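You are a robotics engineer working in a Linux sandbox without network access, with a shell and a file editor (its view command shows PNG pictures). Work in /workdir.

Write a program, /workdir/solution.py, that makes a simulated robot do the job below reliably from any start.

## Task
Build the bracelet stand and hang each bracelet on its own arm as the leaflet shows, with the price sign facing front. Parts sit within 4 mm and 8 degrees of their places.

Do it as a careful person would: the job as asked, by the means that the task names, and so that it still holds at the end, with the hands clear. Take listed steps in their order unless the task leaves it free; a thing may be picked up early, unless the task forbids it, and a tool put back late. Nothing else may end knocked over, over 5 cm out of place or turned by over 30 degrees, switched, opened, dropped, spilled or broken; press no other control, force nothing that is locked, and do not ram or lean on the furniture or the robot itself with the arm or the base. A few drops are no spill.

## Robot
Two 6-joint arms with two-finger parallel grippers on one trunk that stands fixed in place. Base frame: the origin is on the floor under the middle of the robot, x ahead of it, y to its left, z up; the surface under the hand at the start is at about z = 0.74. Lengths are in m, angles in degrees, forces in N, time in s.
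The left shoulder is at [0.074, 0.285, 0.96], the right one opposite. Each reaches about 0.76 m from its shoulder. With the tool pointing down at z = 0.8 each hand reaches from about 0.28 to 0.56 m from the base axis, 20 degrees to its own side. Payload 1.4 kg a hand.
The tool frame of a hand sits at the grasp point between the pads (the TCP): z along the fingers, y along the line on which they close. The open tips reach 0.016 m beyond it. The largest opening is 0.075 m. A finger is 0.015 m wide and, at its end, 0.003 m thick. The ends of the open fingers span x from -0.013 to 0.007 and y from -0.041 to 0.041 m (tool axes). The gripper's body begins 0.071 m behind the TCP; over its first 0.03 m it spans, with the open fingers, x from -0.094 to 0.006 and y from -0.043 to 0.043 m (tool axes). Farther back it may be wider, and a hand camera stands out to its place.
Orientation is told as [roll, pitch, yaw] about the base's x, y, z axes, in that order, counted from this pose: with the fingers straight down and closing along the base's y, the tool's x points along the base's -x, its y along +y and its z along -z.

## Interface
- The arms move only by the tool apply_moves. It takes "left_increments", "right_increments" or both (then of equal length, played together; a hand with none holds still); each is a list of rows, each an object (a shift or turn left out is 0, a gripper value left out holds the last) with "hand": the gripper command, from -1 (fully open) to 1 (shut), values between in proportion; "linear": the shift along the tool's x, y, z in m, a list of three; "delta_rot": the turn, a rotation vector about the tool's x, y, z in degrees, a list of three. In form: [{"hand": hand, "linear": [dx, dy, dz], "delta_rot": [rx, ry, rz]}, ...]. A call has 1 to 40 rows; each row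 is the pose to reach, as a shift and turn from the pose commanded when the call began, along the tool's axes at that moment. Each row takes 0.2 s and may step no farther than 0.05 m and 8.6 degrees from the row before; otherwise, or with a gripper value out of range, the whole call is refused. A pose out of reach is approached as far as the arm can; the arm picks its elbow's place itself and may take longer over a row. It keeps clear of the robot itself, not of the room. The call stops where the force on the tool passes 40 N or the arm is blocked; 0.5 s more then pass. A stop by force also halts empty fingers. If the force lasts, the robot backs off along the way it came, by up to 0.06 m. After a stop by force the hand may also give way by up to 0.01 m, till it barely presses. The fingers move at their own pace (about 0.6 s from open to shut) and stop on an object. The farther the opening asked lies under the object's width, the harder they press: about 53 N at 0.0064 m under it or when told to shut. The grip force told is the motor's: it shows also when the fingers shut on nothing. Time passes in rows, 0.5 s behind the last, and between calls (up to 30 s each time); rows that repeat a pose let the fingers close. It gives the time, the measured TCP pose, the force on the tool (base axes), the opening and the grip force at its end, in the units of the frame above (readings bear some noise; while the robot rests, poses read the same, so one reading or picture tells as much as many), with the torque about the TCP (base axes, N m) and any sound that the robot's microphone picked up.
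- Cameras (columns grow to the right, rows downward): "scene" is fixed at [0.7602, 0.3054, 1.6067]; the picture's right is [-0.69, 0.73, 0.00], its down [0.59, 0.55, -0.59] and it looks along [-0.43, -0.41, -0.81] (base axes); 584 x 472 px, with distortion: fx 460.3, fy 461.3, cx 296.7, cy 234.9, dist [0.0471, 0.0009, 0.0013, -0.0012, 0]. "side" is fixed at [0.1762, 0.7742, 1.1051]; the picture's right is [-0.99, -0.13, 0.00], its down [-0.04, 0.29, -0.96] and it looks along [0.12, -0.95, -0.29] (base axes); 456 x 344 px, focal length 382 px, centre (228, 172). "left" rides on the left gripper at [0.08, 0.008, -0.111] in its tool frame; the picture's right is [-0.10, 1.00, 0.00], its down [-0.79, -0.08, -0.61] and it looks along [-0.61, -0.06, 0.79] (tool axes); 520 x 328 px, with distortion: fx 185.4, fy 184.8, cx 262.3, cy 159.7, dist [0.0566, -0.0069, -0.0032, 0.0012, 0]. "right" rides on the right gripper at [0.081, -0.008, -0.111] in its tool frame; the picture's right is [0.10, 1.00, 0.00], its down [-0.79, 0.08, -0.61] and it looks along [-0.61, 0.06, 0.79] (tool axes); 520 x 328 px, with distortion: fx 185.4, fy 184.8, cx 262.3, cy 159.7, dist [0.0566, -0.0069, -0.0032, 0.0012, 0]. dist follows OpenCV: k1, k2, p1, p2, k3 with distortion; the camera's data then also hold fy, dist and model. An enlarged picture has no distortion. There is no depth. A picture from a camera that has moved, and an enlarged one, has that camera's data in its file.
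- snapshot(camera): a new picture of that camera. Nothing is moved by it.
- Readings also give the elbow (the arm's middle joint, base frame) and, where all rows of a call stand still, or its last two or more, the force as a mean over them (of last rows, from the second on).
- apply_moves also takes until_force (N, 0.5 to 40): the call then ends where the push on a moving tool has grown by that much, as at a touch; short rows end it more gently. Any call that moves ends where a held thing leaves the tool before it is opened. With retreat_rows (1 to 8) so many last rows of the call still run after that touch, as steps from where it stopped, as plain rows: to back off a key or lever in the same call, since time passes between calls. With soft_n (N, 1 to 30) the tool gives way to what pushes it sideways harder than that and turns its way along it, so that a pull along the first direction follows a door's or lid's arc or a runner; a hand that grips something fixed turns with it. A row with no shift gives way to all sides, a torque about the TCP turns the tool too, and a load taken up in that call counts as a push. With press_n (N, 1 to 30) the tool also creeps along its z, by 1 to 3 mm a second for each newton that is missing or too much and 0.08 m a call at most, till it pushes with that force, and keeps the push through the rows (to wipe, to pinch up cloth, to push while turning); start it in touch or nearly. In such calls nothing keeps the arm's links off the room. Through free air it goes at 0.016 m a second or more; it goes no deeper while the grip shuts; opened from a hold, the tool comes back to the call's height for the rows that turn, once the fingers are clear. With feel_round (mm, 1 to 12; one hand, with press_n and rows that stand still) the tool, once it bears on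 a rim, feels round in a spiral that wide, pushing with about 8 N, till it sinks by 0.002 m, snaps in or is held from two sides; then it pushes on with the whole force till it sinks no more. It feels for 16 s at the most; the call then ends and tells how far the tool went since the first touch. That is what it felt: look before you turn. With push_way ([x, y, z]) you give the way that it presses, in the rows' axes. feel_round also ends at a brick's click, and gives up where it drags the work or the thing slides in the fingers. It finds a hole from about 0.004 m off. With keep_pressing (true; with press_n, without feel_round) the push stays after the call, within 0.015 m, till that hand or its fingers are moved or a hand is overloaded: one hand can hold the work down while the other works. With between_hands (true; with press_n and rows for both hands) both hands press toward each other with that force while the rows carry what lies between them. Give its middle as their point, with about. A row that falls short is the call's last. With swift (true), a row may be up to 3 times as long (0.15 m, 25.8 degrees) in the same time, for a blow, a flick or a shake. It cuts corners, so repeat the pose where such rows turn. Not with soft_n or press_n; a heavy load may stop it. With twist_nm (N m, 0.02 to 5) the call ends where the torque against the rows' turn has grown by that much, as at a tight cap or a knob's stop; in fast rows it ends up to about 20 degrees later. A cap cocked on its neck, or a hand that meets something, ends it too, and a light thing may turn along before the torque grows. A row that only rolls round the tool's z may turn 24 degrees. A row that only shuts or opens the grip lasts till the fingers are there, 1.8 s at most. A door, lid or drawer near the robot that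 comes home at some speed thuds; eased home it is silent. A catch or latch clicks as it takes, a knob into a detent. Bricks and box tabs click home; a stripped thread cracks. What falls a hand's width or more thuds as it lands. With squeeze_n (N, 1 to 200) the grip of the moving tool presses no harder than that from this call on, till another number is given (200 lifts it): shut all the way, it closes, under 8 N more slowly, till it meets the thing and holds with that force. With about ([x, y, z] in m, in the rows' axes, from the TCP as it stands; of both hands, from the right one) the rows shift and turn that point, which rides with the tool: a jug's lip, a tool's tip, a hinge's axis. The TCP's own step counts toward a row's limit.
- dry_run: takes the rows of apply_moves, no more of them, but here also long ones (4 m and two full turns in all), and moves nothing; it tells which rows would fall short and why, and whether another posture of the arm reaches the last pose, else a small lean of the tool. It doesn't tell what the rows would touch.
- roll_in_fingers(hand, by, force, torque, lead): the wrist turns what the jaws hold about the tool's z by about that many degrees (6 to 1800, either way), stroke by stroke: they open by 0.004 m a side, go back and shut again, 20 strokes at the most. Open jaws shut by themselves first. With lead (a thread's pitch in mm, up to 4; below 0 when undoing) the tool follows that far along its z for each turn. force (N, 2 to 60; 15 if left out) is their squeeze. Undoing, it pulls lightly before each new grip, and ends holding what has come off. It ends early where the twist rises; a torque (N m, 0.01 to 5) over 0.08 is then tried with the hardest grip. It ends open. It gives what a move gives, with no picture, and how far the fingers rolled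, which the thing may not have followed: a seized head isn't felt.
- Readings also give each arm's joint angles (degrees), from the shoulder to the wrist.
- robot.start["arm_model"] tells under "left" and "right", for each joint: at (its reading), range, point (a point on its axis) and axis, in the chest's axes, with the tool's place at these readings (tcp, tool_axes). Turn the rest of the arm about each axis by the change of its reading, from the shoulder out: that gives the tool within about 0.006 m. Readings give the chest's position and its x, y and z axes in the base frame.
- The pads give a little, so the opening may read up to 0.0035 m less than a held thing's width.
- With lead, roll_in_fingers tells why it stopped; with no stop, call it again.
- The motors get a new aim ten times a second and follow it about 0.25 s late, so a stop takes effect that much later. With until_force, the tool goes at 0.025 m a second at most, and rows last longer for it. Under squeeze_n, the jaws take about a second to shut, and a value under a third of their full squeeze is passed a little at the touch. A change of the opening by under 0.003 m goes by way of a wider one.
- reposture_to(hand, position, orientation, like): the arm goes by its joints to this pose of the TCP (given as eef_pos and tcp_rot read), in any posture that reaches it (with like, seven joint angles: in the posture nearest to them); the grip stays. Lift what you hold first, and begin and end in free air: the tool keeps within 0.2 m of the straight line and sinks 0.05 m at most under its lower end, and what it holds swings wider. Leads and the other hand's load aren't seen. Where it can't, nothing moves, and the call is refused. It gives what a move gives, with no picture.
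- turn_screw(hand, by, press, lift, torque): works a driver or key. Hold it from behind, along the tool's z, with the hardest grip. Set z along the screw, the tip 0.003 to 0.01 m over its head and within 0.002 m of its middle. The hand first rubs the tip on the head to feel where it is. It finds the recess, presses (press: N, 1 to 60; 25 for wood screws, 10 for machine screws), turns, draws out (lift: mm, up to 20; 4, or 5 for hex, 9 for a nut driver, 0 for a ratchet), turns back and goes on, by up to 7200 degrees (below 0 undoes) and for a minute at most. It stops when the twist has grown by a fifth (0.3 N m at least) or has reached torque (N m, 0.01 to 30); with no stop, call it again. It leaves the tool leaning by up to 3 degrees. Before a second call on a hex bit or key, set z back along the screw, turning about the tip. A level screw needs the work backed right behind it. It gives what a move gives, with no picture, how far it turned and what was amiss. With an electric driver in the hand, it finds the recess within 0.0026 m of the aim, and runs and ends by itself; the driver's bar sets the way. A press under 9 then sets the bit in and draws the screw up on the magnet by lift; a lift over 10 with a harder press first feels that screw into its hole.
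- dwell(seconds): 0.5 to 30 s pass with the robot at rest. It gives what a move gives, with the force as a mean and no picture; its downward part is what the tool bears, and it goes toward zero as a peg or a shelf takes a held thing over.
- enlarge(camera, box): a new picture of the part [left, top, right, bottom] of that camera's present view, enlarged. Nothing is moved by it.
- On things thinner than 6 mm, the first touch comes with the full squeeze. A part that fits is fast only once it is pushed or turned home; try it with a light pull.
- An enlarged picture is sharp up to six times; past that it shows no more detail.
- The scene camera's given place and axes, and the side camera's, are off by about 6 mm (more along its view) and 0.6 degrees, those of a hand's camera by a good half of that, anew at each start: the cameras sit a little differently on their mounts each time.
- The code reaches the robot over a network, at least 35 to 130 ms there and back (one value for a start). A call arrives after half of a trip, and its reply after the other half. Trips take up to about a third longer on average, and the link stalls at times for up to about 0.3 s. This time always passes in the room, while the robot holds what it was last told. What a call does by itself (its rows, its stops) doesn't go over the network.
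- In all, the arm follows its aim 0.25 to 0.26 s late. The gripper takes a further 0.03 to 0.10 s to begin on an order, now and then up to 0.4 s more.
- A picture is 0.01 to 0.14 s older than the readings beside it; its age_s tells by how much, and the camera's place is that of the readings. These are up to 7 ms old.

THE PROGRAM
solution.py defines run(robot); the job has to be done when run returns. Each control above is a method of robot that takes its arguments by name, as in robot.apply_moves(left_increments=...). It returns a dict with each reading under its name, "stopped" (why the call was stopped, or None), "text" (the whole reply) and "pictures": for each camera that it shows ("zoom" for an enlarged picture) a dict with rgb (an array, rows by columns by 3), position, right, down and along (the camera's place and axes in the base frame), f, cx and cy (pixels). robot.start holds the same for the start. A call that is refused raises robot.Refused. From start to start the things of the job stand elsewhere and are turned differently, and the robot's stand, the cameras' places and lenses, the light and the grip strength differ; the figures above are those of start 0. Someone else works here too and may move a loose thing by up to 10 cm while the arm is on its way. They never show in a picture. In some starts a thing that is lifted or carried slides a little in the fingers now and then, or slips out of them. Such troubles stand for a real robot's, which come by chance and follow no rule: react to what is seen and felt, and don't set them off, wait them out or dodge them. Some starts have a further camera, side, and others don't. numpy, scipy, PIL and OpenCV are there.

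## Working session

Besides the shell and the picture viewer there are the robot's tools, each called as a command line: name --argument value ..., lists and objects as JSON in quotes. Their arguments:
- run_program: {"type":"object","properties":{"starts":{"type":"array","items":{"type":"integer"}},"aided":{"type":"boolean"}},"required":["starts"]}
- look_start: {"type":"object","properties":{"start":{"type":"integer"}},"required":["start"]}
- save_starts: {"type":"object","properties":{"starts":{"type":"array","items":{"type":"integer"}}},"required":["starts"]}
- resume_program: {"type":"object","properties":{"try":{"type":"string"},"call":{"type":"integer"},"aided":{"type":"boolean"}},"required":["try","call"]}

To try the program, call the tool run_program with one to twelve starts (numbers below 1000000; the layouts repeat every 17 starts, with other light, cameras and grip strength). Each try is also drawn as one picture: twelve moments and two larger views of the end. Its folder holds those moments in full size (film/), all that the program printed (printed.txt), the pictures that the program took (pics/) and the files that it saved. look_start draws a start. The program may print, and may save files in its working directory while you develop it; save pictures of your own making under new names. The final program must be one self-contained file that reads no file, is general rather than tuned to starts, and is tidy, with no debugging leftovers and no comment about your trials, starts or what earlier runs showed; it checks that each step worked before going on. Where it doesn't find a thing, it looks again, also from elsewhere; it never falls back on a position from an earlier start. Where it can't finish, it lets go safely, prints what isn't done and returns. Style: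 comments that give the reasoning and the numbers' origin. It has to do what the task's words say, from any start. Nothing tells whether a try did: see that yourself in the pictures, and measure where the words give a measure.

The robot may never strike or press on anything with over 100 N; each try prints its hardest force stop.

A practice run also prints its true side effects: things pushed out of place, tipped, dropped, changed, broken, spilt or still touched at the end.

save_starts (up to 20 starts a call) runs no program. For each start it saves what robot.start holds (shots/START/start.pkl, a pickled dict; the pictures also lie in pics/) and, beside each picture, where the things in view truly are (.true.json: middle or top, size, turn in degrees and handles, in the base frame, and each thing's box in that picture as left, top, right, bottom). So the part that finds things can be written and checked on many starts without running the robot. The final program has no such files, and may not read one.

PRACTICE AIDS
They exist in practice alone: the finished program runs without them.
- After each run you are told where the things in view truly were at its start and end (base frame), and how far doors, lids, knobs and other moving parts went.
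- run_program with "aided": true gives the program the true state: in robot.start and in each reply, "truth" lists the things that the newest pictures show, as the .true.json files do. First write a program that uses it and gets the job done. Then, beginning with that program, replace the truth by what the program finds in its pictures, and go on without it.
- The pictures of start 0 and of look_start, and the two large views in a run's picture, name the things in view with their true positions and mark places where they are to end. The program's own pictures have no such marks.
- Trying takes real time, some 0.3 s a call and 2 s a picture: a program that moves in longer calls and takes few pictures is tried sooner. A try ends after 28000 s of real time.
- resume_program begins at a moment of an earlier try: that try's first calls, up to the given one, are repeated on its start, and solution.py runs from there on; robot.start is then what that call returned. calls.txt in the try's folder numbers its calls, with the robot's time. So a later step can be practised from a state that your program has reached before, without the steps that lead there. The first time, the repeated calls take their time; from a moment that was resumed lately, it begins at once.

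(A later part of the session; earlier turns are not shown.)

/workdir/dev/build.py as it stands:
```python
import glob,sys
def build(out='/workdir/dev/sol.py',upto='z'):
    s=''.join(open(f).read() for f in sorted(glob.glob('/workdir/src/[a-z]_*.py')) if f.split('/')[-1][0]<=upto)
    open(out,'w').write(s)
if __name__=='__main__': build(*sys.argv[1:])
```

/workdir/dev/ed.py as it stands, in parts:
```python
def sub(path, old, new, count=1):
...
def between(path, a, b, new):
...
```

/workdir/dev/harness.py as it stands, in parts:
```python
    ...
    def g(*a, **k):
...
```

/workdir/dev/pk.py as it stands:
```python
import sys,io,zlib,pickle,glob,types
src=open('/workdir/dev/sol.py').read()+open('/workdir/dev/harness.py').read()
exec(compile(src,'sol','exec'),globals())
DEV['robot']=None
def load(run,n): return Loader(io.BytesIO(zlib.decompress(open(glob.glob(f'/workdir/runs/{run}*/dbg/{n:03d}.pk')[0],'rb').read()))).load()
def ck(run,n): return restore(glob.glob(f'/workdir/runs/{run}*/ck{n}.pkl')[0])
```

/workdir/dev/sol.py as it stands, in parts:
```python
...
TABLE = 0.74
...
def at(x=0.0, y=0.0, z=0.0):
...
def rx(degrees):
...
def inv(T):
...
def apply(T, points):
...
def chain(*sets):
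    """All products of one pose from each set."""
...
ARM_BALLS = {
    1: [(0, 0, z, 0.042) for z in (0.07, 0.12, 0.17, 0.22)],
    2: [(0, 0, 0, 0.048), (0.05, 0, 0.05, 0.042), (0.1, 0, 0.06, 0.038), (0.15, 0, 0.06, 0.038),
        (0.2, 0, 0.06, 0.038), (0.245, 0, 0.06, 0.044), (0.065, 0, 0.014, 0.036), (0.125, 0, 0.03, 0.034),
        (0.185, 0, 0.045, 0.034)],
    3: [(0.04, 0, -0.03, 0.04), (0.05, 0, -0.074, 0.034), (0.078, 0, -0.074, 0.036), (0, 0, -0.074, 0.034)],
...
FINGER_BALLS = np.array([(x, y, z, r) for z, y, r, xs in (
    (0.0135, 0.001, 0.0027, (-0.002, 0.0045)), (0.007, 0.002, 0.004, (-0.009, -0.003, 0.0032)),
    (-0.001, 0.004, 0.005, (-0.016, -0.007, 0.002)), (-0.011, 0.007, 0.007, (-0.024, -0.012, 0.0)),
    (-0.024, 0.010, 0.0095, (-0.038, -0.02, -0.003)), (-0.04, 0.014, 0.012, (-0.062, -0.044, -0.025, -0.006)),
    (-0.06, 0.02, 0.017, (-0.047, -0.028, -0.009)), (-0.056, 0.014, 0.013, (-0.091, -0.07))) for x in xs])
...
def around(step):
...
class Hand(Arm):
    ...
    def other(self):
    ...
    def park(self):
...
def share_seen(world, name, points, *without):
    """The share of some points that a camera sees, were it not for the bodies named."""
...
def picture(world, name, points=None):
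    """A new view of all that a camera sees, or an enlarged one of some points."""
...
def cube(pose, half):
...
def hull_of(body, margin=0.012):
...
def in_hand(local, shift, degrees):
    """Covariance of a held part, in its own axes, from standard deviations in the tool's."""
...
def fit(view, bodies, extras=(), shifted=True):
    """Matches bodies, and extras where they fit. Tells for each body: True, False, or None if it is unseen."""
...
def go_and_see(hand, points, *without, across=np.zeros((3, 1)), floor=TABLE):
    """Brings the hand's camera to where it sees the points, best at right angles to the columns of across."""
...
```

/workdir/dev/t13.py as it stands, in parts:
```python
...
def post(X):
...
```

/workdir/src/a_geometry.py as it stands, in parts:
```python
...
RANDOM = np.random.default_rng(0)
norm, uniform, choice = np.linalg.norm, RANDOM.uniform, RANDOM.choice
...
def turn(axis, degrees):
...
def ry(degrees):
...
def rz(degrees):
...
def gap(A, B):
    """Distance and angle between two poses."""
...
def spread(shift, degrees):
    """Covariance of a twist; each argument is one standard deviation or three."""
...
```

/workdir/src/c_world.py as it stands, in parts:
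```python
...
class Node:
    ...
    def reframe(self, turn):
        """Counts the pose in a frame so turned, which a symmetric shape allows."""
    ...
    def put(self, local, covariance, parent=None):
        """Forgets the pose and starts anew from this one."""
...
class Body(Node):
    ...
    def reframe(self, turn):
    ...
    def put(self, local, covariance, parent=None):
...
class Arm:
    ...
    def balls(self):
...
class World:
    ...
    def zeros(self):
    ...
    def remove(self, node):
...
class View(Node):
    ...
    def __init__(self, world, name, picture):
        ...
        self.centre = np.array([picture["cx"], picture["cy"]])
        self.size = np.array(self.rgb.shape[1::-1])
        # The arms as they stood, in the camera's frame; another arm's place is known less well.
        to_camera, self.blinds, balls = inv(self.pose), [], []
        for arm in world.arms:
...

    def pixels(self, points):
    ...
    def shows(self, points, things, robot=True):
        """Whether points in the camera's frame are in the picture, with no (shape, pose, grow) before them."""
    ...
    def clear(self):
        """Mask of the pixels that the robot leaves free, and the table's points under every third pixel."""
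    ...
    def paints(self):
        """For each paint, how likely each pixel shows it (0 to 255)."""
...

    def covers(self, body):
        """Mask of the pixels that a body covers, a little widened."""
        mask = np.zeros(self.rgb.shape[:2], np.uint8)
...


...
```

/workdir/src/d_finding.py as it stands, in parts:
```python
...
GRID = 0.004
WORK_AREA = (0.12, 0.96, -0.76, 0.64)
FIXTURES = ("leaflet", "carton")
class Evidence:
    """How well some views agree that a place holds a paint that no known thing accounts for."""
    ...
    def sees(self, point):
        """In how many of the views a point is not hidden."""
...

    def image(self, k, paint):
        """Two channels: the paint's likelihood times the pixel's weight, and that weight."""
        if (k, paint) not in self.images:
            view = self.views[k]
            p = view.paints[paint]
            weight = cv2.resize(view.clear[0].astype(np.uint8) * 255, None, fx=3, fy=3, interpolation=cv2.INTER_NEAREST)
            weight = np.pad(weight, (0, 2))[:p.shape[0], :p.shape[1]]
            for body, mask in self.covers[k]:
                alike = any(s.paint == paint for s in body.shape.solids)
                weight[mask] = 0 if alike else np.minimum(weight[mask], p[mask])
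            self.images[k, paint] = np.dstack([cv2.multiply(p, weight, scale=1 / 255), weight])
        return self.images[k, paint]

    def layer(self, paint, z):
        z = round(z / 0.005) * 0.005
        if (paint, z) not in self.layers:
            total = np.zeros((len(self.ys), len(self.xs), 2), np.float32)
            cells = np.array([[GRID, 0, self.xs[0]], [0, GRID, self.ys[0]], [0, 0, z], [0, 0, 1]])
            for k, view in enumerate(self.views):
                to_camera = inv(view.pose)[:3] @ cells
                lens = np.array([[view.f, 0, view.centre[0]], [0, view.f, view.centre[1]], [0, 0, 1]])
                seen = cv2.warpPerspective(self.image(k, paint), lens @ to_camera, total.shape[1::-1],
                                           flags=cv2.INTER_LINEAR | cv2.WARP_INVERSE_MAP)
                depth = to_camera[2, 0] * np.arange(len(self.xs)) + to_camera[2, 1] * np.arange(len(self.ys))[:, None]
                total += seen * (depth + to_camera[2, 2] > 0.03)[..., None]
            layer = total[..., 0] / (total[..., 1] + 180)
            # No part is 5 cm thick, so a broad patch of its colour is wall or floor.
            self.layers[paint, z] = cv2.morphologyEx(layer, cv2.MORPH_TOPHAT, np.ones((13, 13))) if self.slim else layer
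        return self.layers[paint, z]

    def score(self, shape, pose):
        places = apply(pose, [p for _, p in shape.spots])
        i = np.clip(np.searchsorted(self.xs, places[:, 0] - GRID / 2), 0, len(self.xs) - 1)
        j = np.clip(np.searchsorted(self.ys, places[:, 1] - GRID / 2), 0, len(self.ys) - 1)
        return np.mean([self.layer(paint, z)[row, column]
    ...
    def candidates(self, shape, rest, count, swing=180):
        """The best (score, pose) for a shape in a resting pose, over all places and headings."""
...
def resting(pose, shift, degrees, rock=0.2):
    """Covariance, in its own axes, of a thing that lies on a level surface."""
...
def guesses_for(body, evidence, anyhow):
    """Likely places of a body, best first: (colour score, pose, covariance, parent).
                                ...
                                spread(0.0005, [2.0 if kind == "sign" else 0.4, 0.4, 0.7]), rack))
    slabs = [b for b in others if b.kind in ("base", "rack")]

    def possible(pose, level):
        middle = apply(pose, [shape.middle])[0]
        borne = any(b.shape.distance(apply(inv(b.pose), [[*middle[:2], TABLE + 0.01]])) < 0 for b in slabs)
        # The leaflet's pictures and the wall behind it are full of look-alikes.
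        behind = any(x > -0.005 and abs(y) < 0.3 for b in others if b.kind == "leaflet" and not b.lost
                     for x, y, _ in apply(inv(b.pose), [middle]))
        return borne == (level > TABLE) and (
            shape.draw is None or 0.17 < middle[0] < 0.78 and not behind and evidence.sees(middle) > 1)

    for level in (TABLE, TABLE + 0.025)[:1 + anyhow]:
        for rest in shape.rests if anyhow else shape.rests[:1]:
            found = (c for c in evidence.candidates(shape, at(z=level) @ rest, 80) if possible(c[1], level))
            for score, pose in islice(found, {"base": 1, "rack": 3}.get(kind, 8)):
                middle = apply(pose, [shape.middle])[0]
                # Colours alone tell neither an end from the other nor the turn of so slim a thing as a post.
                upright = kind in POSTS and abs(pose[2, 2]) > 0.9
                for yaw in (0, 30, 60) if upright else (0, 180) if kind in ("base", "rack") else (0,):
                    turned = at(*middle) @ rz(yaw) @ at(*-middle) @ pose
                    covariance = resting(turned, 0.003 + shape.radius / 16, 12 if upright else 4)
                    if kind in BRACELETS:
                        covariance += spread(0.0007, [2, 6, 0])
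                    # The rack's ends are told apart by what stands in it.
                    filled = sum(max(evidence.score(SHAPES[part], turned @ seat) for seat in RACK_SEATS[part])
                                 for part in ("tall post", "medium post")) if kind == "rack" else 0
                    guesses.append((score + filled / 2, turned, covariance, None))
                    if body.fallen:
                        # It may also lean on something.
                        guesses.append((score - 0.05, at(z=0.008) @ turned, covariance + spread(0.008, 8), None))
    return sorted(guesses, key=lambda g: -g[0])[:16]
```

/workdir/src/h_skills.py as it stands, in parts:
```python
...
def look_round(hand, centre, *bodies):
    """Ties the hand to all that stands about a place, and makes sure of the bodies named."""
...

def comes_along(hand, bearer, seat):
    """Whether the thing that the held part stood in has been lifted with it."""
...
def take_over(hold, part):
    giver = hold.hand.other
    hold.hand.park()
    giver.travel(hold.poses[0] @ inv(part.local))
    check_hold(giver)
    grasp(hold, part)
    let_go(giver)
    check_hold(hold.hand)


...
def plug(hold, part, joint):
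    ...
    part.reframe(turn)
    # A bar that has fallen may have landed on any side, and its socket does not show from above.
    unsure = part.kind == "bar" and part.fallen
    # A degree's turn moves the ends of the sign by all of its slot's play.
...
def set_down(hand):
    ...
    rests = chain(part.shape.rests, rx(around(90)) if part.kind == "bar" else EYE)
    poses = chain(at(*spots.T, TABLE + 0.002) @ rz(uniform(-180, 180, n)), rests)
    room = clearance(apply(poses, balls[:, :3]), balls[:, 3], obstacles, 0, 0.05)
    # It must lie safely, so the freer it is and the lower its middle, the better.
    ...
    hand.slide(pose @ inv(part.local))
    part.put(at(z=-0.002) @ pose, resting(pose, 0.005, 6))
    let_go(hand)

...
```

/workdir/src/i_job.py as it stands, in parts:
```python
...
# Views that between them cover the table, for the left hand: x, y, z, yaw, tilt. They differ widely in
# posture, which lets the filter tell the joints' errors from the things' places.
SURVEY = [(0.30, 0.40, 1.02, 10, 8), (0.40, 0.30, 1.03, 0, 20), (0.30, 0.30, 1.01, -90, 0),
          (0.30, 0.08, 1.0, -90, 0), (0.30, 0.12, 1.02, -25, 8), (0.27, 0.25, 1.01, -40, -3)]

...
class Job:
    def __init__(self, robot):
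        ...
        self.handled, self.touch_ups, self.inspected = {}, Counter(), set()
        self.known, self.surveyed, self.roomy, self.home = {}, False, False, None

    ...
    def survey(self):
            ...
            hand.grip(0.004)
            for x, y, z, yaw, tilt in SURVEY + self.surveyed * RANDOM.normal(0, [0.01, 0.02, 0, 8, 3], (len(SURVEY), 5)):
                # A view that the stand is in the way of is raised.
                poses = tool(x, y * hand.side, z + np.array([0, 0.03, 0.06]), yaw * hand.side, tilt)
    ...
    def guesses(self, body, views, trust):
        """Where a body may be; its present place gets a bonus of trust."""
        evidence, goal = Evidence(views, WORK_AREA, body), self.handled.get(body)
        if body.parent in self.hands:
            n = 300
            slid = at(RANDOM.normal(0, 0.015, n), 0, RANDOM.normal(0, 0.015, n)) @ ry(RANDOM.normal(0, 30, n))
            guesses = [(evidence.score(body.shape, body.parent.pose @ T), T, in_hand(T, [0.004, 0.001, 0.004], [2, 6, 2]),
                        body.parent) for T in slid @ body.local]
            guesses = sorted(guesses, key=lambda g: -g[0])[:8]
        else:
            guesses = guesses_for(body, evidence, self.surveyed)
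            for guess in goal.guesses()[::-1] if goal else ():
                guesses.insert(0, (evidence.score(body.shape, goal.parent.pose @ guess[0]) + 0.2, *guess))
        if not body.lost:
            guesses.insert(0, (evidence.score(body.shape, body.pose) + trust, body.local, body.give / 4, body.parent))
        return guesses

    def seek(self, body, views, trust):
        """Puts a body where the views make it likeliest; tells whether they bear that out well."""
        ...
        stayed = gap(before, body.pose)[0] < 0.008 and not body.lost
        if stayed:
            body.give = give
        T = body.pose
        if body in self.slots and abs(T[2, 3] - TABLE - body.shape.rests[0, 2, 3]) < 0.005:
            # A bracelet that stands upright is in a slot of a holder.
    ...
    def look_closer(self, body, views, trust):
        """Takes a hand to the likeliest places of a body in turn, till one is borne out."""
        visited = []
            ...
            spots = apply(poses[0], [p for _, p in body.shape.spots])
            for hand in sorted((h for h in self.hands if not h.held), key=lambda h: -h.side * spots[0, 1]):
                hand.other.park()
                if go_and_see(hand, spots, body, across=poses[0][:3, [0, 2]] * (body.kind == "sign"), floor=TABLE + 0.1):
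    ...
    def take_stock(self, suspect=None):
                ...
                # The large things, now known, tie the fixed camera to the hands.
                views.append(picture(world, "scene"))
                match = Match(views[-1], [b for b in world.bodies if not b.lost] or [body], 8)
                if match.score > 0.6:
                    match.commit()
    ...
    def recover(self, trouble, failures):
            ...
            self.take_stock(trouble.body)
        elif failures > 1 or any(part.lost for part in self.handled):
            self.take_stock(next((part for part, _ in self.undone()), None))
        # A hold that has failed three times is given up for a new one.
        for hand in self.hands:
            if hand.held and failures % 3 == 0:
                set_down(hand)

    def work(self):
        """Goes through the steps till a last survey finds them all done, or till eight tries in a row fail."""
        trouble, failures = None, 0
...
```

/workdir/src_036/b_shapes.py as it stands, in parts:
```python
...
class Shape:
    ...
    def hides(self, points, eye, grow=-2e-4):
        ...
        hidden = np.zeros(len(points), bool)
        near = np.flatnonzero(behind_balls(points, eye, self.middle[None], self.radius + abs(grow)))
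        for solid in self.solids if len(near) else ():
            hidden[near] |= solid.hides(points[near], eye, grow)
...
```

View /workdir/v/a.png

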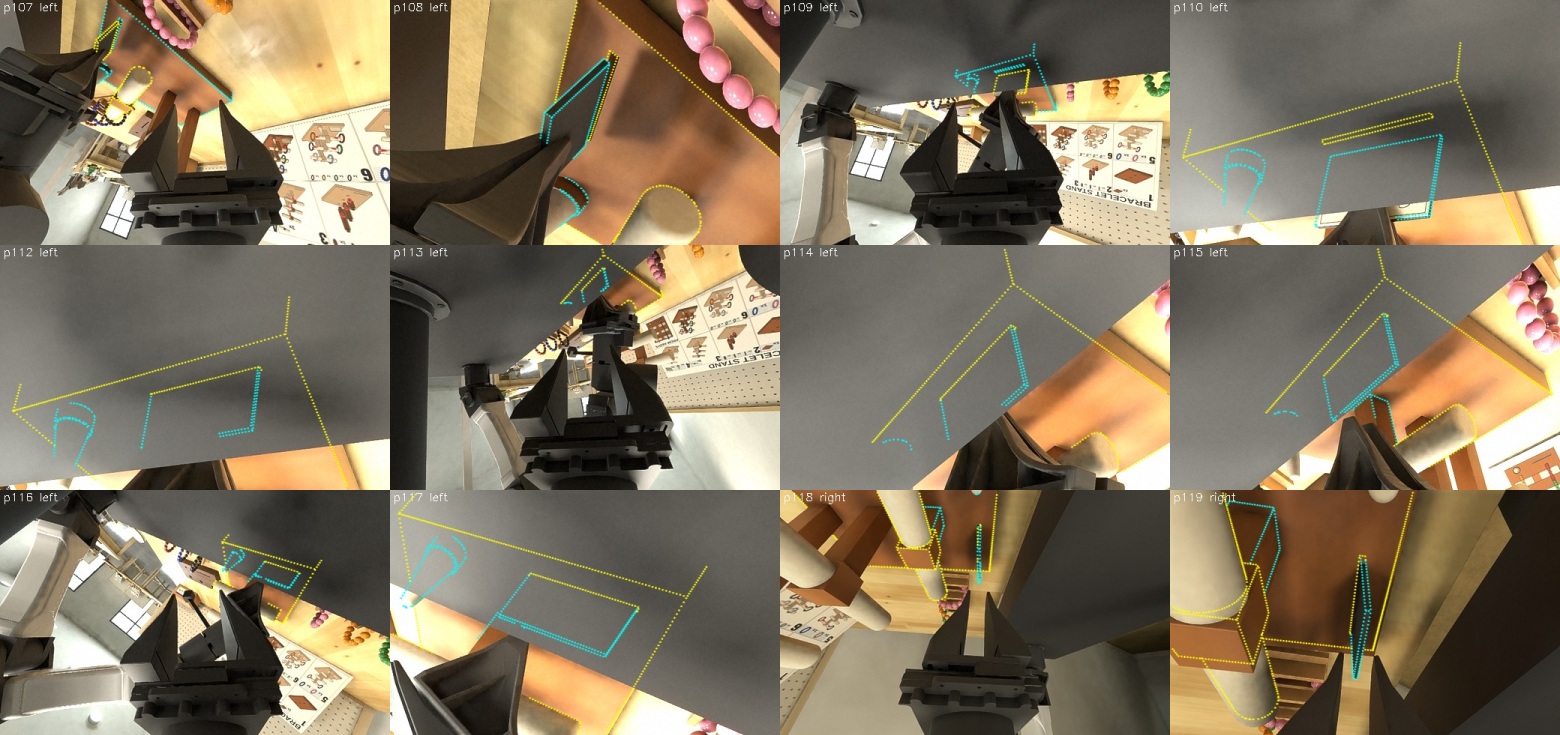

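```bash
cd /workdir; cp -r src src_038; cat dev/t56.py; cat dev/exp12.py dev/exp11.py; cat dev/ed.py; sed -n 1,60p src/a_geometry.py
```

```text
from pk import *
# set_down choice with the new places
for run,n in (('037_start79',548),('037_start88',294),('037_start88',184)):
    job,*m=ck(run,n); j0,*_=ck(run,min(int(f.split('ck')[-1][:-4]) for f in glob.glob(f'/workdir/runs/{run}/ck*.pkl')))
    job.world.ground=[b.pose[:2,3] for k,b in j0.things.items() if k not in FIXTURES and not b.lost]
    hand=next(h for h in job.hands if h.held)
    class Stop(Exception): pass
    def tr(pose,*a,**k): print(run,hand.name,hand.held.kind,(pose@hand.held.local)[:3,3]*1e3); raise Stop
    hand.travel=tr
    for _ in range(3):
        t=time.time()
        try: set_down(hand)
        except Stop: pass
        except Trouble as e: print(e)
        print(' %.1f s'%(time.time()-t))
_deliver=Job.deliver
def deliver(self,part,goal):
    checkpoint(self); c=DEV['calls']; _deliver(self,part,goal)
    print('DONE',part.kind,DEV['calls']-c,to_twist(inv(goal.seat)@part.local)*MM); DEV['sum'].append(f"{part.kind.split()[0]}:{DEV['calls']-c}")
Job.deliver=deliver
_recover=Job.recover
def recover(self,trouble,failures):
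    DEV['sum'].append(f"[c{DEV['calls']} p{DEV['pics']} {trouble}]"); print('RECOVER',DEV['calls'],trouble); checkpoint(self,str(trouble),getattr(trouble,'body',None),failures); _recover(self,trouble,failures)
Job.recover=recover
_call2=World.call
def call2(self,control,**a):
    if DEV['calls']>DEV.get('cap',1200) or time.time()-DEV['t0']>3600: raise RuntimeError('cap')
    return _call2(self,control,**a)
World.call=call2
def verdict(robot):
    r=robot.snapshot(camera='scene')
    if 'truth' not in r: return ''
    T=r['truth']; T=T['things'] if isinstance(T,dict) else T; json.dump(T,open('truth.json','w'))
    b=next(t for t in T if t['name']=='stand base'); B=at(*b['centre'][:2],TABLE)@rz(b['yaw']); out=[]; n=0
    Z={'short post':(.793,.836),'medium post':(.820,.891),'tall post':(.848,.946)}
    want=[(k,0,POSTS[k][1],Z[k][0],90) for k in POSTS]+[(' bar',0,POSTS[k][1],Z[k][1],180) for k in POSTS]+[('cone',*CONE_HOLE,.790,1),('sign',*SIGN_SLOT,.781,360)]
    want+=[(c+' stone',x,POSTS[k][1],Z[k][1]-.012,180) for c,(k,x) in BRACELETS.items()]
    for k,x,y,z,per in want:
        c=[(apply(inv(B),[t['centre']])[0]-[x,y,z-TABLE],t) for t in T if k in t['name']]
        if not c: out.append(k+' unseen'); continue
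        e,t=min(c,key=lambda c:norm(c[0])); a=(t['yaw']-b['yaw']+per/2)%per-per/2
        if 'stone' in k: out.append('%s %.0f/%.0f'%(k[:3],norm(e)*1e3,a)+'!'*int(norm(e)>.004 or abs(a)>8))
        elif norm(e)>.003 or abs(a)>5: out.append(f'BAD {k} {e*1e3} {a:.0f}')
    return 'truth: '+' '.join(out)
_run=run
def run(robot):
    DEV['robot']=robot; sys.stdout=Tee(); DEV['sum']=[]; DEV['t0']=time.time()
    try: _run(robot)
    except Exception as e:
        import traceback; say('cap' if str(e)=='cap' else traceback.format_exc()[-700:])
    try: say(verdict(robot))
    except Exception as e: say('no verdict',repr(e))
    say(' '.join(DEV['sum']),'| calls',DEV['calls'],'cpu %.0f'%time.process_time(),'real %.0f'%(time.time()-DEV['t0']))
START=int(os.getcwd().split('start')[-1])
INJ={88:('bar',.3,90),89:('bar',.6,180),90:('bar',.5,-90)}.get(START)
if INJ:
    _steps=Job.steps
    def steps(self):
        S=_steps(self)
        return [(DEV.get('bar',s[0]) if s[0].kind=='bar' else s[0],s[1]) for s in S if s[0].kind=='tall post' or s[0].kind=='bar' and s[1].parent.kind=='tall post']
    Job.steps=steps; Job.make_room=lambda self: None
    _travel=Hand.travel
    def travel(self,pose,*a,**k):
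        if self.held and self.held.kind==INJ[0] and not DEV.get('dropped') and k.get('short'):
            DEV['dropped']=True; DEV['bar']=self.held; d=gap(self.pose,pose)[0]
            P=self.held.pose; done=False
            for roll in (INJ[2],INJ[2]*.85,-INJ[2],-INJ[2]*.85,90,-90,75,-75):
              for z in (0.03,0.06,0.1,0.14):
                for yaw in (0,30,-30,60,-60,90,-90):
                  if not done:
                    try: _travel(self,at(z=z)@P@rz(yaw)@rx(roll)@inv(self.held.local)); done=True
                    except Trouble as e: pass
            print('DROP at',self.held.pose[:3,3]*1e3,self.held.pose[:3,2]); self.grip(.06); self.grip(0); self.grip(0)
            raise Trouble('the held thing left the tool')
        return _travel(self,pose,*a,**k)
    Hand.travel=travel
    DEV['cap']=600
    def verdict(robot): return ''
_deliver=Job.deliver
def deliver(self,part,goal):
    checkpoint(self); c=DEV['calls']; _deliver(self,part,goal)
    print('DONE',part.kind,DEV['calls']-c,to_twist(inv(goal.seat)@part.local)*MM); DEV['sum'].append(f"{part.kind.split()[0]}:{DEV['calls']-c}")
Job.deliver=deliver
_recover=Job.recover
def recover(self,trouble,failures):
    DEV['sum'].append(f"[c{DEV['calls']} p{DEV['pics']} {trouble}]"); print('RECOVER',DEV['calls'],trouble); checkpoint(self,str(trouble),getattr(trouble,'body',None),failures); _recover(self,trouble,failures)
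Job.recover=recover
_call2=World.call
def call2(self,control,**a):
    if DEV['calls']>DEV.get('cap',1200) or time.time()-DEV['t0']>3600: raise RuntimeError('cap')
    return _call2(self,control,**a)
World.call=call2
def verdict(robot):
    r=robot.snapshot(camera='scene')
    if 'truth' not in r: return ''
    T=r['truth']; T=T['things'] if isinstance(T,dict) else T; json.dump(T,open('truth.json','w'))
    b=next(t for t in T if t['name']=='stand base'); B=at(*b['centre'][:2],TABLE)@rz(b['yaw']); out=[]; n=0
    Z={'short post':(.793,.836),'medium post':(.820,.891),'tall post':(.848,.946)}
    want=[(k,0,POSTS[k][1],Z[k][0],90) for k in POSTS]+[(' bar',0,POSTS[k][1],Z[k][1],180) for k in POSTS]+[('cone',*CONE_HOLE,.790,1),('sign',*SIGN_SLOT,.781,360)]
    want+=[(c+' stone',x,POSTS[k][1],Z[k][1]-.012,180) for c,(k,x) in BRACELETS.items()]
    for k,x,y,z,per in want:
        c=[(apply(inv(B),[t['centre']])[0]-[x,y,z-TABLE],t) for t in T if k in t['name']]
        if not c: out.append(k+' unseen'); continue
        e,t=min(c,key=lambda c:norm(c[0])); a=(t['yaw']-b['yaw']+per/2)%per-per/2
        if 'stone' in k: out.append('%s %.0f/%.0f'%(k[:3],norm(e)*1e3,a)+'!'*int(norm(e)>.004 or abs(a)>8))
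        elif norm(e)>.003 or abs(a)>5: out.append(f'BAD {k} {e*1e3} {a:.0f}')
    return 'truth: '+' '.join(out)
_run=run
def run(robot):
    DEV['robot']=robot; sys.stdout=Tee(); DEV['sum']=[]; DEV['t0']=time.time()
    try: _run(robot)
    except Exception as e:
        import traceback; say('cap' if str(e)=='cap' else traceback.format_exc()[-700:])
    try: say(verdict(robot))
    except Exception as e: say('no verdict',repr(e))
    say(' '.join(DEV['sum']),'| calls',DEV['calls'],'cpu %.0f'%time.process_time(),'real %.0f'%(time.time()-DEV['t0']))
START=int(os.getcwd().split('start')[-1])
# start: (kind dropped, share of the way, roll, steps kept)
INJ={71:('bar',.3,90,'tall'),72:('bar',.75,0,'tall'),73:('bar',.5,-90,'tall'),76:('tall post',.3,0,'tall'),77:('short post',.8,0,'short'),78:('medium post',.6,0,'medium'),
     80:('cone',.3,0,'cone'),81:('cone',.9,0,'cone'),82:('pink',.3,0,'tall'),84:('blue',.8,0,'tall')}[START]
_steps=Job.steps
def steps(self):
    S=_steps(self); k=INJ[0]
    if 'post' in k or k=='cone': return [s for s in S if s[0].kind==k]
    return [s for s in S if s[0].kind=='tall post' or s[0].kind=='bar' and s[1].parent.kind=='tall post' or s[0].kind==k!='bar']
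Job.steps=steps; Job.make_room=lambda self: None
_travel=Hand.travel
def travel(self,pose,*a,**k):
    if self.held and self.held.kind==INJ[0] and not DEV.get('dropped') and k.get('short'):
        DEV['dropped']=True; d=gap(self.pose,pose)[0]
        _travel(self,pose,short=max(d*(1-INJ[1]),.03))
        if INJ[2]:
            P=self.held.pose
            for z in (0.03,0.06,0.1):
              for s in (1,-1):
                try: _travel(self,at(z=z)@P@rx(s*INJ[2]*.85)@inv(self.held.local)); break
                except Trouble as e: print('no roll',e)
              else: continue
              break
        print('DROP at',self.held.pose[:3,3]*1e3,self.held.pose[:3,2]); self.grip(.06); self.grip(0); self.grip(0)
        raise Trouble('the held thing left the tool')
    return _travel(self,pose,*a,**k)
Hand.travel=travel
DEV['cap']=600
def verdict(robot): return ''
def sub(path, old, new, count=1):
    path='/workdir/src/'+path; s=open(path).read(); assert old in s, (path, old); open(path,'w').write(s.replace(old,new,count))
def between(path, a, b, new):
    path='/workdir/src/'+path; s=open(path).read(); i=s.index(a); j=s.index(b,i) if b else len(s); open(path,'w').write(s[:i]+new+s[j:])
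"""Builds the bracelet stand and hangs the bracelets as its leaflet shows.

The arms know their own place only to some millimetres and degrees, and the joints of the stand leave
0.3 mm of play a side, so everything is done by sight:
  * One Kalman filter holds the poses of all things, the arms' joint errors and the cameras' mounts.
    Every picture corrects it by matching the edges of the things' known shapes.
  * A planner samples grasps that suit both the picking and the placing, and passes a part from hand
    to hand where no single grasp does.
  * The motion layer takes the joints' friction out of small moves.
Lengths are in metres and angles in degrees; only twists (shift, turn) hold radians.
"""
from collections import Counter, namedtuple
from contextlib import suppress
from functools import cached_property
from itertools import islice

import cv2
import numpy as np
from scipy.linalg import eigh
from scipy.ndimage import gaussian_filter1d, maximum_filter
from scipy.spatial import ConvexHull
from scipy.spatial.distance import cdist
from scipy.spatial.transform import Rotation

TABLE = 0.74
EYE, UP = np.eye(4), np.array([0, 0, 1.0])
RANDOM = np.random.default_rng(0)
norm, uniform, choice = np.linalg.norm, RANDOM.uniform, RANDOM.choice


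class Trouble(Exception):
    """A step did not work. The job looks at how things stand and tries again."""


class Missing(Trouble):
    """A thing may not be where it was thought to be."""

    def __init__(self, body, why="is not in its place"):
        super().__init__(f"the {body.kind} {why}")
        self.body = body


# ---------------------------------------------------------------------------------------------- poses
# A pose is a 4x4 matrix. These helpers also take arrays and then give stacks of poses.

def at(x=0.0, y=0.0, z=0.0):
    x, y, z = np.broadcast_arrays(x, y, z)
    T = np.empty(x.shape + (4, 4))
    T[...] = EYE
    T[..., 0, 3], T[..., 1, 3], T[..., 2, 3] = x, y, z
    return T


def turn(axis, degrees):
    a = np.radians(degrees)
    i, j = (axis + 1) % 3, (axis + 2) % 3
    T = at(np.zeros(np.shape(a)))
    T[..., i, i] = T[..., j, j] = np.cos(a)
    T[..., j, i] = np.sin(a)
    T[..., i, j] = -np.sin(a)
```

```bash
cd /workdir/dev; export OMP_NUM_THREADS=1 OPENBLAS_NUM_THREADS=1; python build.py; ls ../runs/038_start109/ck*; grep -n 'no place' ../runs/038_start109/log.txt; cat > t57.py <<'E'
from pk import *
for run,n in (('038_start105',397),('038_start105',488)):
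    job,*m=ck(run,n)
    hand=next(h for h in job.hands if h.held); part=hand.held
    print(hand.name,part.local[:3,3]*1e3,'\n',part.local[:3,:3]*10, hand.width)
    b=part.shape.balls
    T=chain(rx(around(90)))
    for R in T:
        H=at(.35,-.3,TABLE+.0185)@R@inv(part.local)
        print('tool z',H[:3,2]*10,'x',H[:3,0]*10,'lowest',(apply(H,np.array(ARM_BALLS[6])[:,:3])[:,2]-np.array(ARM_BALLS[6])[:,3]).min()*1e3-740,(apply(H@at(y=.0155),FINGER_BALLS[:,:3])[:,2]-FINGER_BALLS[:,3]).min()*1e3-740,(apply(H@at(y=-.0155),FINGER_BALLS[:,:3]*[1,-1,1])[:,2]-FINGER_BALLS[:,3]).min()*1e3-740)
E
python t57.py
```

```text
../runs/038_start109/ck132.pkl
../runs/038_start109/ck160.pkl
../runs/038_start109/ck176.pkl
../runs/038_start109/ck203.pkl
../runs/038_start109/ck272.pkl
../runs/038_start109/ck290.pkl
../runs/038_start109/ck355.pkl
../runs/038_start109/ck37.pkl
../runs/038_start109/ck374.pkl
../runs/038_start109/ck388.pkl
../runs/038_start109/ck433.pkl
../runs/038_start109/ck465.pkl
../runs/038_start109/ck497.pkl
../runs/038_start109/ck544.pkl
../runs/038_start109/ck578.pkl
../runs/038_start109/ck606.pkl
../runs/038_start109/ck631.pkl
../runs/038_start109/ck657.pkl
../runs/038_start109/ck683.pkl
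../runs/038_start109/ck714.pkl
../runs/038_start109/ck94.pkl
357:Trying again: no place to set the bar down
358:RECOVER 374 no place to set the bar down
781:tall:57 medium:38 short:28 [c176 p51 right arm: stopped in row 17 (right hand): the held thing left the tool; the commanded pose is now the measured one] [c272 p68 the bar does not enter its joint] [c355 p87 the bar does not enter its joint] [c374 p88 no place to set the bar down] bar:45 bar:32 bar:32 cone:47 sign:34 pink:28 blue:25 black:26 green:26 orange:31 red:33 | calls 785 cpu 115 real 1969
right [26.7  0.4 -3.5] 
 [[ 9.8 -1.5 -0.8]
 [ 0.  -4.3  9. ]
 [-1.7 -8.9 -4.2]] 0.031
tool z [-1.7  8.9  4.2] x [9.8 1.5 0.8] lowest -77.7092713794325 -59.99993660621635 0.8461165679211717
tool z [-1.7 -4.2  8.9] x [ 9.8 -0.8  1.5] lowest -146.86107783785098 -46.716025461068966 -75.55872966441507
tool z [-1.7 -8.9 -4.2] x [ 9.8 -1.5 -0.8] lowest 8.978508786082216 24.886312134244008 -4.87767787943244
tool z [-1.7  4.2 -8.9] x [ 9.8  0.8 -1.5] lowest 60.21619764909917 -2.8525402000657323 11.398061085951554
right [-40.    2.5 124.8] 
 [[-4.   8.3  4. ]
 [ 0.4 -4.2  9.1]
 [ 9.2  3.8  1.3]] 0.031
tool z [ 9.2 -3.8 -1.3] x [-4.  -8.3 -4. ] lowest -24.455897752616465 -16.267414969180436 30.151612506824335
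tool z [ 9.2  1.3 -3.8] x [-4.   4.  -8.3] lowest -21.892033692260497 27.132939141624547 13.386135495832491
tool z [9.2 3.8 1.3] x [-4.   8.3  4. ] lowest -70.45719590166493 -14.210977998747694 -67.79248863193084
tool z [ 9.2 -1.3  3.8] x [-4.  -4.   8.3] lowest -120.28452871418358 -116.52926528748048 -91.95164664803417
```

```bash
cd /workdir/dev; cat > p1.py <<'E'
from ed import *
sub('b_shapes.py','''        near = np.flatnonzero(behind_balls(points, eye, self.middle[None], self.radius + abs(grow)))
''','''        radius = self.radius + abs(grow)
        near = np.flatnonzero(behind_balls(points, eye, self.middle[None], radius) | (norm(eye - self.middle) < radius))
''')
# ---- what has changed
sub('c_world.py','''        self.size = np.array(self.rgb.shape[1::-1])
''','''        self.size = np.array(self.rgb.shape[1::-1])
        self.changed = np.zeros(self.rgb.shape[:2], np.uint8)
''')
sub('c_world.py','''    def covers(self, body):
''','''    def compare(self, earlier):
        """Notes how surely (0 to 255) each pixel has changed since an earlier picture from the same place."""
        now, then = (np.log(cv2.GaussianBlur(rgb, (0, 0), 0.8).astype(np.float32) + 20) for rgb in (self.rgb, earlier))
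        # Grain stays under some 5 %.
        self.changed = (255 * np.clip(norm(now - then - np.median(now - then, (0, 1)), axis=2) / 0.1 - 0.5, 0, 1)).astype(np.uint8)

    def covers(self, body):
''')
sub('d_finding.py','WORK_AREA = (0.12, 0.96, -0.76, 0.64)','WORK_AREA = (0.08, 0.96, -0.86, 0.66)')
between('d_finding.py','    def image(self, k, paint):','    def score(self, shape, pose):','''    def image(self, k, paint):
        """Three channels: the paint's likelihood times the pixel's weight, that weight, and the paint that is new."""
        if (k, paint) not in self.images:
            view = self.views[k]
            p = view.paints[paint]
            weight = cv2.resize(view.clear[0].astype(np.uint8) * 255, None, fx=3, fy=3, interpolation=cv2.INTER_NEAREST)
            weight = np.pad(weight, (0, 2))[:p.shape[0], :p.shape[1]]
            new = np.minimum(view.changed, weight)
            for body, mask in self.covers[k]:
                alike = any(s.paint == paint for s in body.shape.solids)
                weight[mask] = 0 if alike else np.minimum(weight[mask], p[mask])
                if body.shape.draw:
                    new[mask] = 0
            self.images[k, paint] = np.dstack([cv2.multiply(p, weight, scale=1 / 255), weight, cv2.multiply(p, new, scale=1 / 255)])
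        return self.images[k, paint]

    def layer(self, paint, z):
        z = round(z / 0.005) * 0.005
        if (paint, z) not in self.layers:
            total = np.zeros((len(self.ys), len(self.xs), 3), np.float32)
            cells = np.array([[GRID, 0, self.xs[0]], [0, GRID, self.ys[0]], [0, 0, z], [0, 0, 1]])
            for k, view in enumerate(self.views):
                to_camera = inv(view.pose)[:3] @ cells
                lens = np.array([[view.f, 0, view.centre[0]], [0, view.f, view.centre[1]], [0, 0, 1]])
                seen = cv2.warpPerspective(self.image(k, paint), lens @ to_camera, total.shape[1::-1],
                                           flags=cv2.INTER_LINEAR | cv2.WARP_INVERSE_MAP)
                depth = to_camera[2, 0] * np.arange(len(self.xs)) + to_camera[2, 1] * np.arange(len(self.ys))[:, None]
                total += seen * (depth + to_camera[2, 2] > 0.03)[..., None]
            layer = total[..., 0] / (total[..., 1] + 180) + total[..., 2] / 255
            # No part is 5 cm thick, so a broad patch of its colour is wall or floor.
            self.layers[paint, z] = cv2.morphologyEx(layer, cv2.MORPH_TOPHAT, np.ones((13, 13))) if self.slim else layer
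        return self.layers[paint, z]

''')
between('d_finding.py','    slabs = [b for b in others',None,'''    slabs = [b for b in others if b.kind in ("base", "rack")]

    def possible(pose, level, tilt):
        middle = apply(pose, [shape.middle])[0]
        if tilt:
            props = [(b.shape, b.pose) for b in others]
            borne = abs(clearance(apply(pose, shape.balls[:, :3])[None], shape.balls[:, 3], props, 0)[0] + 0.003) < 0.01
        else:
            borne = (level > TABLE) == any(b.shape.distance(apply(inv(b.pose), [[*middle[:2], TABLE + 0.01]])) < 0 for b in slabs)
        # The leaflet's pictures and the wall behind it are full of look-alikes.
        behind = any(x > -0.005 and abs(y) < 0.3 for b in others if b.kind == "leaflet" and not b.lost
                     for x, y, _ in apply(inv(b.pose), [middle]))
        views = evidence.sees(middle) + anyhow
        return borne and (shape.draw is None or (anyhow or middle[0] > 0.17) and middle[0] < 0.8 and not behind and views > 1)

    # What has fallen may also lean on something.
    rests = [(rest, 0) for rest in shape.rests[:None if anyhow else 1]]
    rests += [(ry(tilt) @ shape.rests[-1], tilt) for tilt in (-10, -22, -40) if body.fallen]
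    for level in (TABLE, TABLE + 0.025)[:1 + anyhow]:
        for rest, tilt in rests:
            rest = at(z=level - bool(tilt) * apply(rest, shape.corners)[:, 2].min()) @ rest
            found = (c for c in evidence.candidates(shape, rest, 80) if possible(c[1], level, tilt))
            for score, pose in islice(found, {"base": 1, "rack": 3}.get(kind, 2 if tilt else 8)):
                middle = apply(pose, [shape.middle])[0]
                # Colours alone tell neither an end from the other nor the turn of so slim a thing as a post.
                upright = kind in POSTS and abs(pose[2, 2]) > 0.9
                for yaw in (0, 30, 60) if upright else (0, 180) if kind in ("base", "rack") else (0,):
                    turned = at(*middle) @ rz(yaw) @ at(*-middle) @ pose
                    covariance = resting(turned, 0.003 + shape.radius / 16, 12 if upright else 4)
                    if kind in BRACELETS:
                        covariance += spread(0.0007, [2, 6, 0])
                    if tilt:
                        covariance += spread(0.006, 7)
                    # The rack's ends are told apart by what stands in it.
                    filled = sum(max(evidence.score(SHAPES[part], turned @ seat) for seat in RACK_SEATS[part])
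                                 for part in ("tall post", "medium post")) if kind == "rack" else 0
                    guesses.append((score + filled / 2 - 0.08 * bool(tilt), turned, covariance, None))
    return sorted(guesses, key=lambda g: -g[0])[:16]


def guesses_in_hand(part, view):
    """The likeliest ways, as guesses_for gives them, in which a part may have slid and turned in the fingers."""
    n, guesses = 400, []
    slid = at(RANDOM.normal(0, 0.015, n), 0, RANDOM.normal(0, 0.015, n)) @ ry(RANDOM.normal(0, 35, n)) @ part.local
    for T in slid[part.shape.distance(inv(slid)[:, :3, 3]) < 0.008]:
        spots = apply(inv(view.pose) @ part.parent.pose @ T, [p for _, p in part.shape.spots])
        hits = [view.paints[paint][v, u] / 255 for (paint, _), (u, v), shown
                in zip(part.shape.spots, view.pixels(spots).astype(int), view.shows(spots, [])) if shown]
        guesses.append((sum(hits) / (len(hits) + 4), T, in_hand(T, [0.004, 0.001, 0.004], [2, 6, 2]), part.parent))
    return sorted(guesses, key=lambda g: -g[0])[:12]
''')
# ---- socket
sub('h_skills.py','''def comes_along(''','''def find_socket(bar):
    """Turns the frame of a bar that may lie on any side, so that it suits the socket."""
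    world, turns, hollow = bar.world, rx([0, 90, 180, 270]), [None] * 4
    grid = np.array([(x, y, 0) for x in np.linspace(-0.005, 0.005, 4) for y in np.linspace(-0.005, 0.005, 4)])
    samples = np.vstack([grid, rectangle(0.021, 0.023, 0)]) - [0, 0, BAR_HALF]

    def examine(name):
        view = picture(world, name, hull_of(bar))
        seen = fit(view, [bar])[bar]
        things = [(b.shape, inv(view.pose) @ b.pose, 0.001) for b in world.bodies if b is not bar]
        for k, face in enumerate(inv(view.pose) @ bar.pose @ turns):
            points = apply(face, samples)
            if seen and hollow[k] is None and face[:3, 2] @ points[0] > 0.3 * norm(points[0]) and view.shows(points, things).all():
                u, v = view.pixels(points).round().astype(int).T
                levels = cv2.GaussianBlur(view.rgb, (0, 0), 1)[v, u].sum(1)
                # A plain side varies by a tenth or so; the socket is half as bright as its rim, or less.
                hollow[k] = bool(levels[:16].min() < 0.7 * np.median(levels[16:]))
                print("   side", k, name, "%.2f" % (levels[:16].min() / np.median(levels[16:])))
        world.remove(view)

    examine("scene")
    for k in (2, 1, 3):
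        face = bar.pose @ turns[k]
        for hand in sorted((h for h in world.arms if not h.held), key=lambda h: h.side * (0.1 * face[1, 2] - face[1, 3])):
            if True not in hollow and hollow[k] is None:
                hand.other.park()
                face = bar.pose @ turns[k]
                if go_and_see(hand, apply(face @ at(z=-0.001), samples), across=2 * face[:3, :2]):
                    look_round(hand, face[:3, 3])
                    examine(hand.name)
    bar.reframe(turns[hollow.index(True) if True in hollow else hollow.index(None) if None in hollow else 0])
    bar.fallen = True not in hollow and hollow.count(None) != 1


def comes_along(''')
sub('h_skills.py','''    # A bar that has fallen may have landed on any side, and its socket does not show from above.
''','''    # Where more than one side of a fallen bar could not be seen, these are tried in turn.
''')
sub('h_skills.py','''    poses = chain(at(*spots.T, TABLE + 0.002) @ rz(uniform(-180, 180, n)), rests)
''','''    # Where the fingers would meet the table, it may be let go up to a centimetre over it.
    poses = chain(at(*spots.T, TABLE + choice([0.002, 0.006, 0.01], n)) @ rz(uniform(-180, 180, n)), rests)
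''')
sub('h_skills.py','''    part.put(at(z=-0.002) @ pose, resting(pose, 0.005, 6))
''','''    part.put(at(z=TABLE - apply(pose, part.shape.corners)[:, 2].min()) @ pose, resting(pose, 0.005, 6))
''')
# ---- job
sub('i_job.py','''# posture, which lets the filter tell the joints' errors from the things' places.
''','''# posture, which lets the filter tell the joints' errors from the things' places. The last looks out over
# the table's side, where only a thing that has fallen can be.
''')
sub('i_job.py','(0.27, 0.25, 1.01, -40, -3)]','(0.27, 0.25, 1.01, -40, -3), (0.22, 0.52, 1.02, 80, 0)]')
sub('i_job.py','''self.known, self.surveyed, self.roomy, self.home = {}, False, False, None''','''self.known, self.surveyed, self.roomy, self.home, self.first_sight = {}, False, False, None, None''')
sub('i_job.py','''            for x, y, z, yaw, tilt in SURVEY + self.surveyed * RANDOM.normal(0, [0.01, 0.02, 0, 8, 3], (len(SURVEY), 5)):
''','''            for x, y, z, yaw, tilt in RANDOM.normal(SURVEY, [0.01, 0.02, 0, 8, 3]) if self.surveyed else SURVEY[:-1]:
''')
sub('i_job.py','''            hand.park()
        return views
''','''            hand.park()
        if self.surveyed:
            # With the hands parked as at first, the fixed camera shows what has come to lie somewhere since.
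            views.append(picture(self.world, "scene"))
            views[-1].compare(self.first_sight)
        return views + [self.keep_view(hand) for hand in self.hands if hand.held]
''')
between('i_job.py','        evidence, goal = Evidence(','    def seek(self','''        if body.parent in self.hands:
            guesses = guesses_in_hand(body, next(view for view in views if view.name == body.parent.name))
            return [(guesses[0][0] + trust, body.local, body.give / 4, body.parent)] + guesses
        evidence, goal = Evidence(views, WORK_AREA, body), self.handled.get(body)
        guesses = guesses_for(body, evidence, self.surveyed)
        for guess in goal.guesses()[::-1] if goal else ():
            guesses.insert(0, (evidence.score(body.shape, goal.parent.pose @ guess[0]) + 0.2, *guess))
        if not body.lost:
            guesses.insert(0, (evidence.score(body.shape, body.pose) + trust, body.local, body.give / 4, body.parent))
        return guesses

''')
sub('i_job.py','''        if stayed:
            body.give = give
''','''        if stayed:
            body.give = give
        body.fallen |= self.surveyed and body.kind == "bar" and (not stayed or gap(before, body.pose)[1] > 30)
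''')
sub('i_job.py','''        """Takes a hand to the likeliest places of a body in turn, till one is borne out."""''','''        """Looks at the likeliest places of a body in turn, enlarged and then from near by, till one is borne out."""''')
sub('i_job.py','''            for hand in sorted((h for h in self.hands if not h.held), key=lambda h: -h.side * spots[0, 1]):
''','''            if self.surveyed and share_seen(self.world, "scene", spots, body) > 0.5:
                views.append(picture(self.world, "scene", cube(at(*spots.mean(0)), (0.11, 0.11, 0))))
                fit(views[-1], [], neighbours(self.world, spots.mean(0), body))
                if self.seek(body, views, trust):
                    return
            for hand in sorted((h for h in self.hands if not h.held), key=lambda h: -h.side * spots[0, 1]):
''')
sub('i_job.py','''                views.append(picture(world, "scene"))
                match =''','''                views.append(picture(world, "scene"))
                self.first_sight = views[-1].rgb
                match =''')
sub('i_job.py','''                set_down(hand)
        for _ in range(6):
''','''                set_down(hand)
        if part.kind == "bar" and part.fallen:
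            find_socket(part)
        for _ in range(6):
''')
between('i_job.py','        elif failures > 1 or any(','    def work(self)','''        elif failures > 1 or any(part.lost for part in self.handled):
            self.take_stock(next((part for part, _ in self.undone()[:1] if part.parent not in self.hands), None))
        # A hold that has failed three times is given up for a new one.
        for hand in self.hands:
            if hand.held and failures % 3 == 0:
                with suppress(Trouble):
                    set_down(hand)

''')
E
python p1.py; python build.py; sed -n 60,227p ../src/a_geometry.py | grep -n 'def ' ; cat fake.py | head -60
```

```text
5:def rx(degrees):
9:def ry(degrees):
13:def rz(degrees):
17:def inv(T):
25:def apply(T, points):
29:def chain(*sets):
37:def from_twist(v):
43:def to_twist(T):
47:def adjoint(T):
55:def gap(A, B):
61:def line(A, B, step):
68:def spread(shift, degrees):
76:def tool(x, y, z, yaw=0.0, tilt=0.0):
94:def links(side, q):
104:def forward(side, q):
108:def inverse(side, T):
127:def headroom(q):
132:def jacobian(side, q):
165:def arm_balls(side, q, opening):
"""Smoke test without the simulator: ideal sight, arms with a friction band."""
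import sys,time,os,io,contextlib
import numpy as np, sol
from sol import *
from mont import load
from feas import layout
class Fake:
    class Refused(Exception): pass
    def __init__(self,s):
        self.start=load(s); self.r={k:v for k,v in self.start.items() if k.startswith(('left','right'))}; self.n=0; self.t=0
    def bind(self,W):
        self.W=W; self.cmd={a.name:a.command.copy() for a in W.arms}; self.q={a.name:a.q.copy() for a in W.arms}
    def dry_run(self,**k): self.dry=getattr(self,'dry',0)+1; return {'text':'every row is in reach'}
    def apply_moves(self,**k):
        (key,rows),=k.items(); n=key.split('_')[0]; a=next(a for a in self.W.arms if a.name==n); self.n+=1; self.t+=.5+.2*len(rows)
        F=Friction(a)
        if a.held: F.trim[12]=a.held.shape.weight
        for r in rows:
            T=self.cmd[n]@from_twist(np.r_[r['linear'],np.radians(r['delta_rot'])]); aim=inverse(a.side,T); q=self.q[n]
            if not np.isnan(aim).any(): self.q[n]=np.clip(q,aim-F.lead(q,np.ones(6))[0],aim-F.lead(q,-np.ones(6))[0])
            if 'hand' in r:
                w=(1-r['hand'])/2*.075; self.r[n+'_grip_width']=w if w>0 else self.width-.0007
        self.cmd[n]=T; P=forward(a.side,self.q[n])
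        self.r[n+'_eef_pos']=P[:3,3]; self.r[n+'_tcp_rot']=Rotation.from_matrix((P@inv(DOWN))[:3,:3]).as_euler('xyz',degrees=True)
        return dict(self.r,stopped=None,text='')
def trial(s):
    R=Fake(s); job=Job(R); W=job.world; R.bind(W); W.P*=0; out=[]; t0=time.time()
    sol.look=lambda w,n,b,*a,**k:dict.fromkeys(b,True); sol.shaken=lambda *a:0
    World.doubt=lambda *a:np.eye(6)*1e-10
    def stock(self,suspect=None):
        for h in self.hands: h.park()
        if self.surveyed: return
        k=0; self.surveyed=True; slots=list(self.slots.values())
        for n,(kind,T) in layout(s).items():
            if kind=='trunk': continue
            if kind=='bar': k+=1; n=f'bar {k}'
            (slots.pop() if kind=='slot' else self.things[n]).local=T
    Job.prepare=lambda self:0
    Job.take_stock=stock
    def close(hold,part): R.width=hold.width; return _close(hold,part)
    sol.close_on=close
    def rec(self,t,f): out.append(f'[{self.undone()[0][0].kind if self.undone() else ""}: {t}]'); _rec(self,t,f)
    Job.recover=rec
    for n in ('drag','take_over','set_down'): setattr(sol,n,lambda *a,n=n:(out.append(n+(str(a[1].round(3)) if n=='drag' else ':'+a[-1].kind if n=='take_over' else '')),ORIG[n](*a)))
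    with open(f'/tmp/fake{s}.txt','w') as f, contextlib.redirect_stdout(f):
        for h in job.hands:
            x,y,_=h.pose[:3,3]; h.drive(h.between(h.angles,h.reach(tool(x-.02,y,1.02,0,6)),.02)[1:])
        job.work(); job.leave()
    print(s,' '.join(out),'| undone',len(job.undone()),'calls',R.n,'dry',getattr(R,'dry',0),'t %.0f cpu %.0f'%(R.t,time.time()-t0),flush=True)
_close,_rec=sol.close_on,Job.recover; ORIG={n:getattr(sol,n) for n in ('drag','take_over','set_down')}
for s in sys.argv[1:]: trial(int(s))
```

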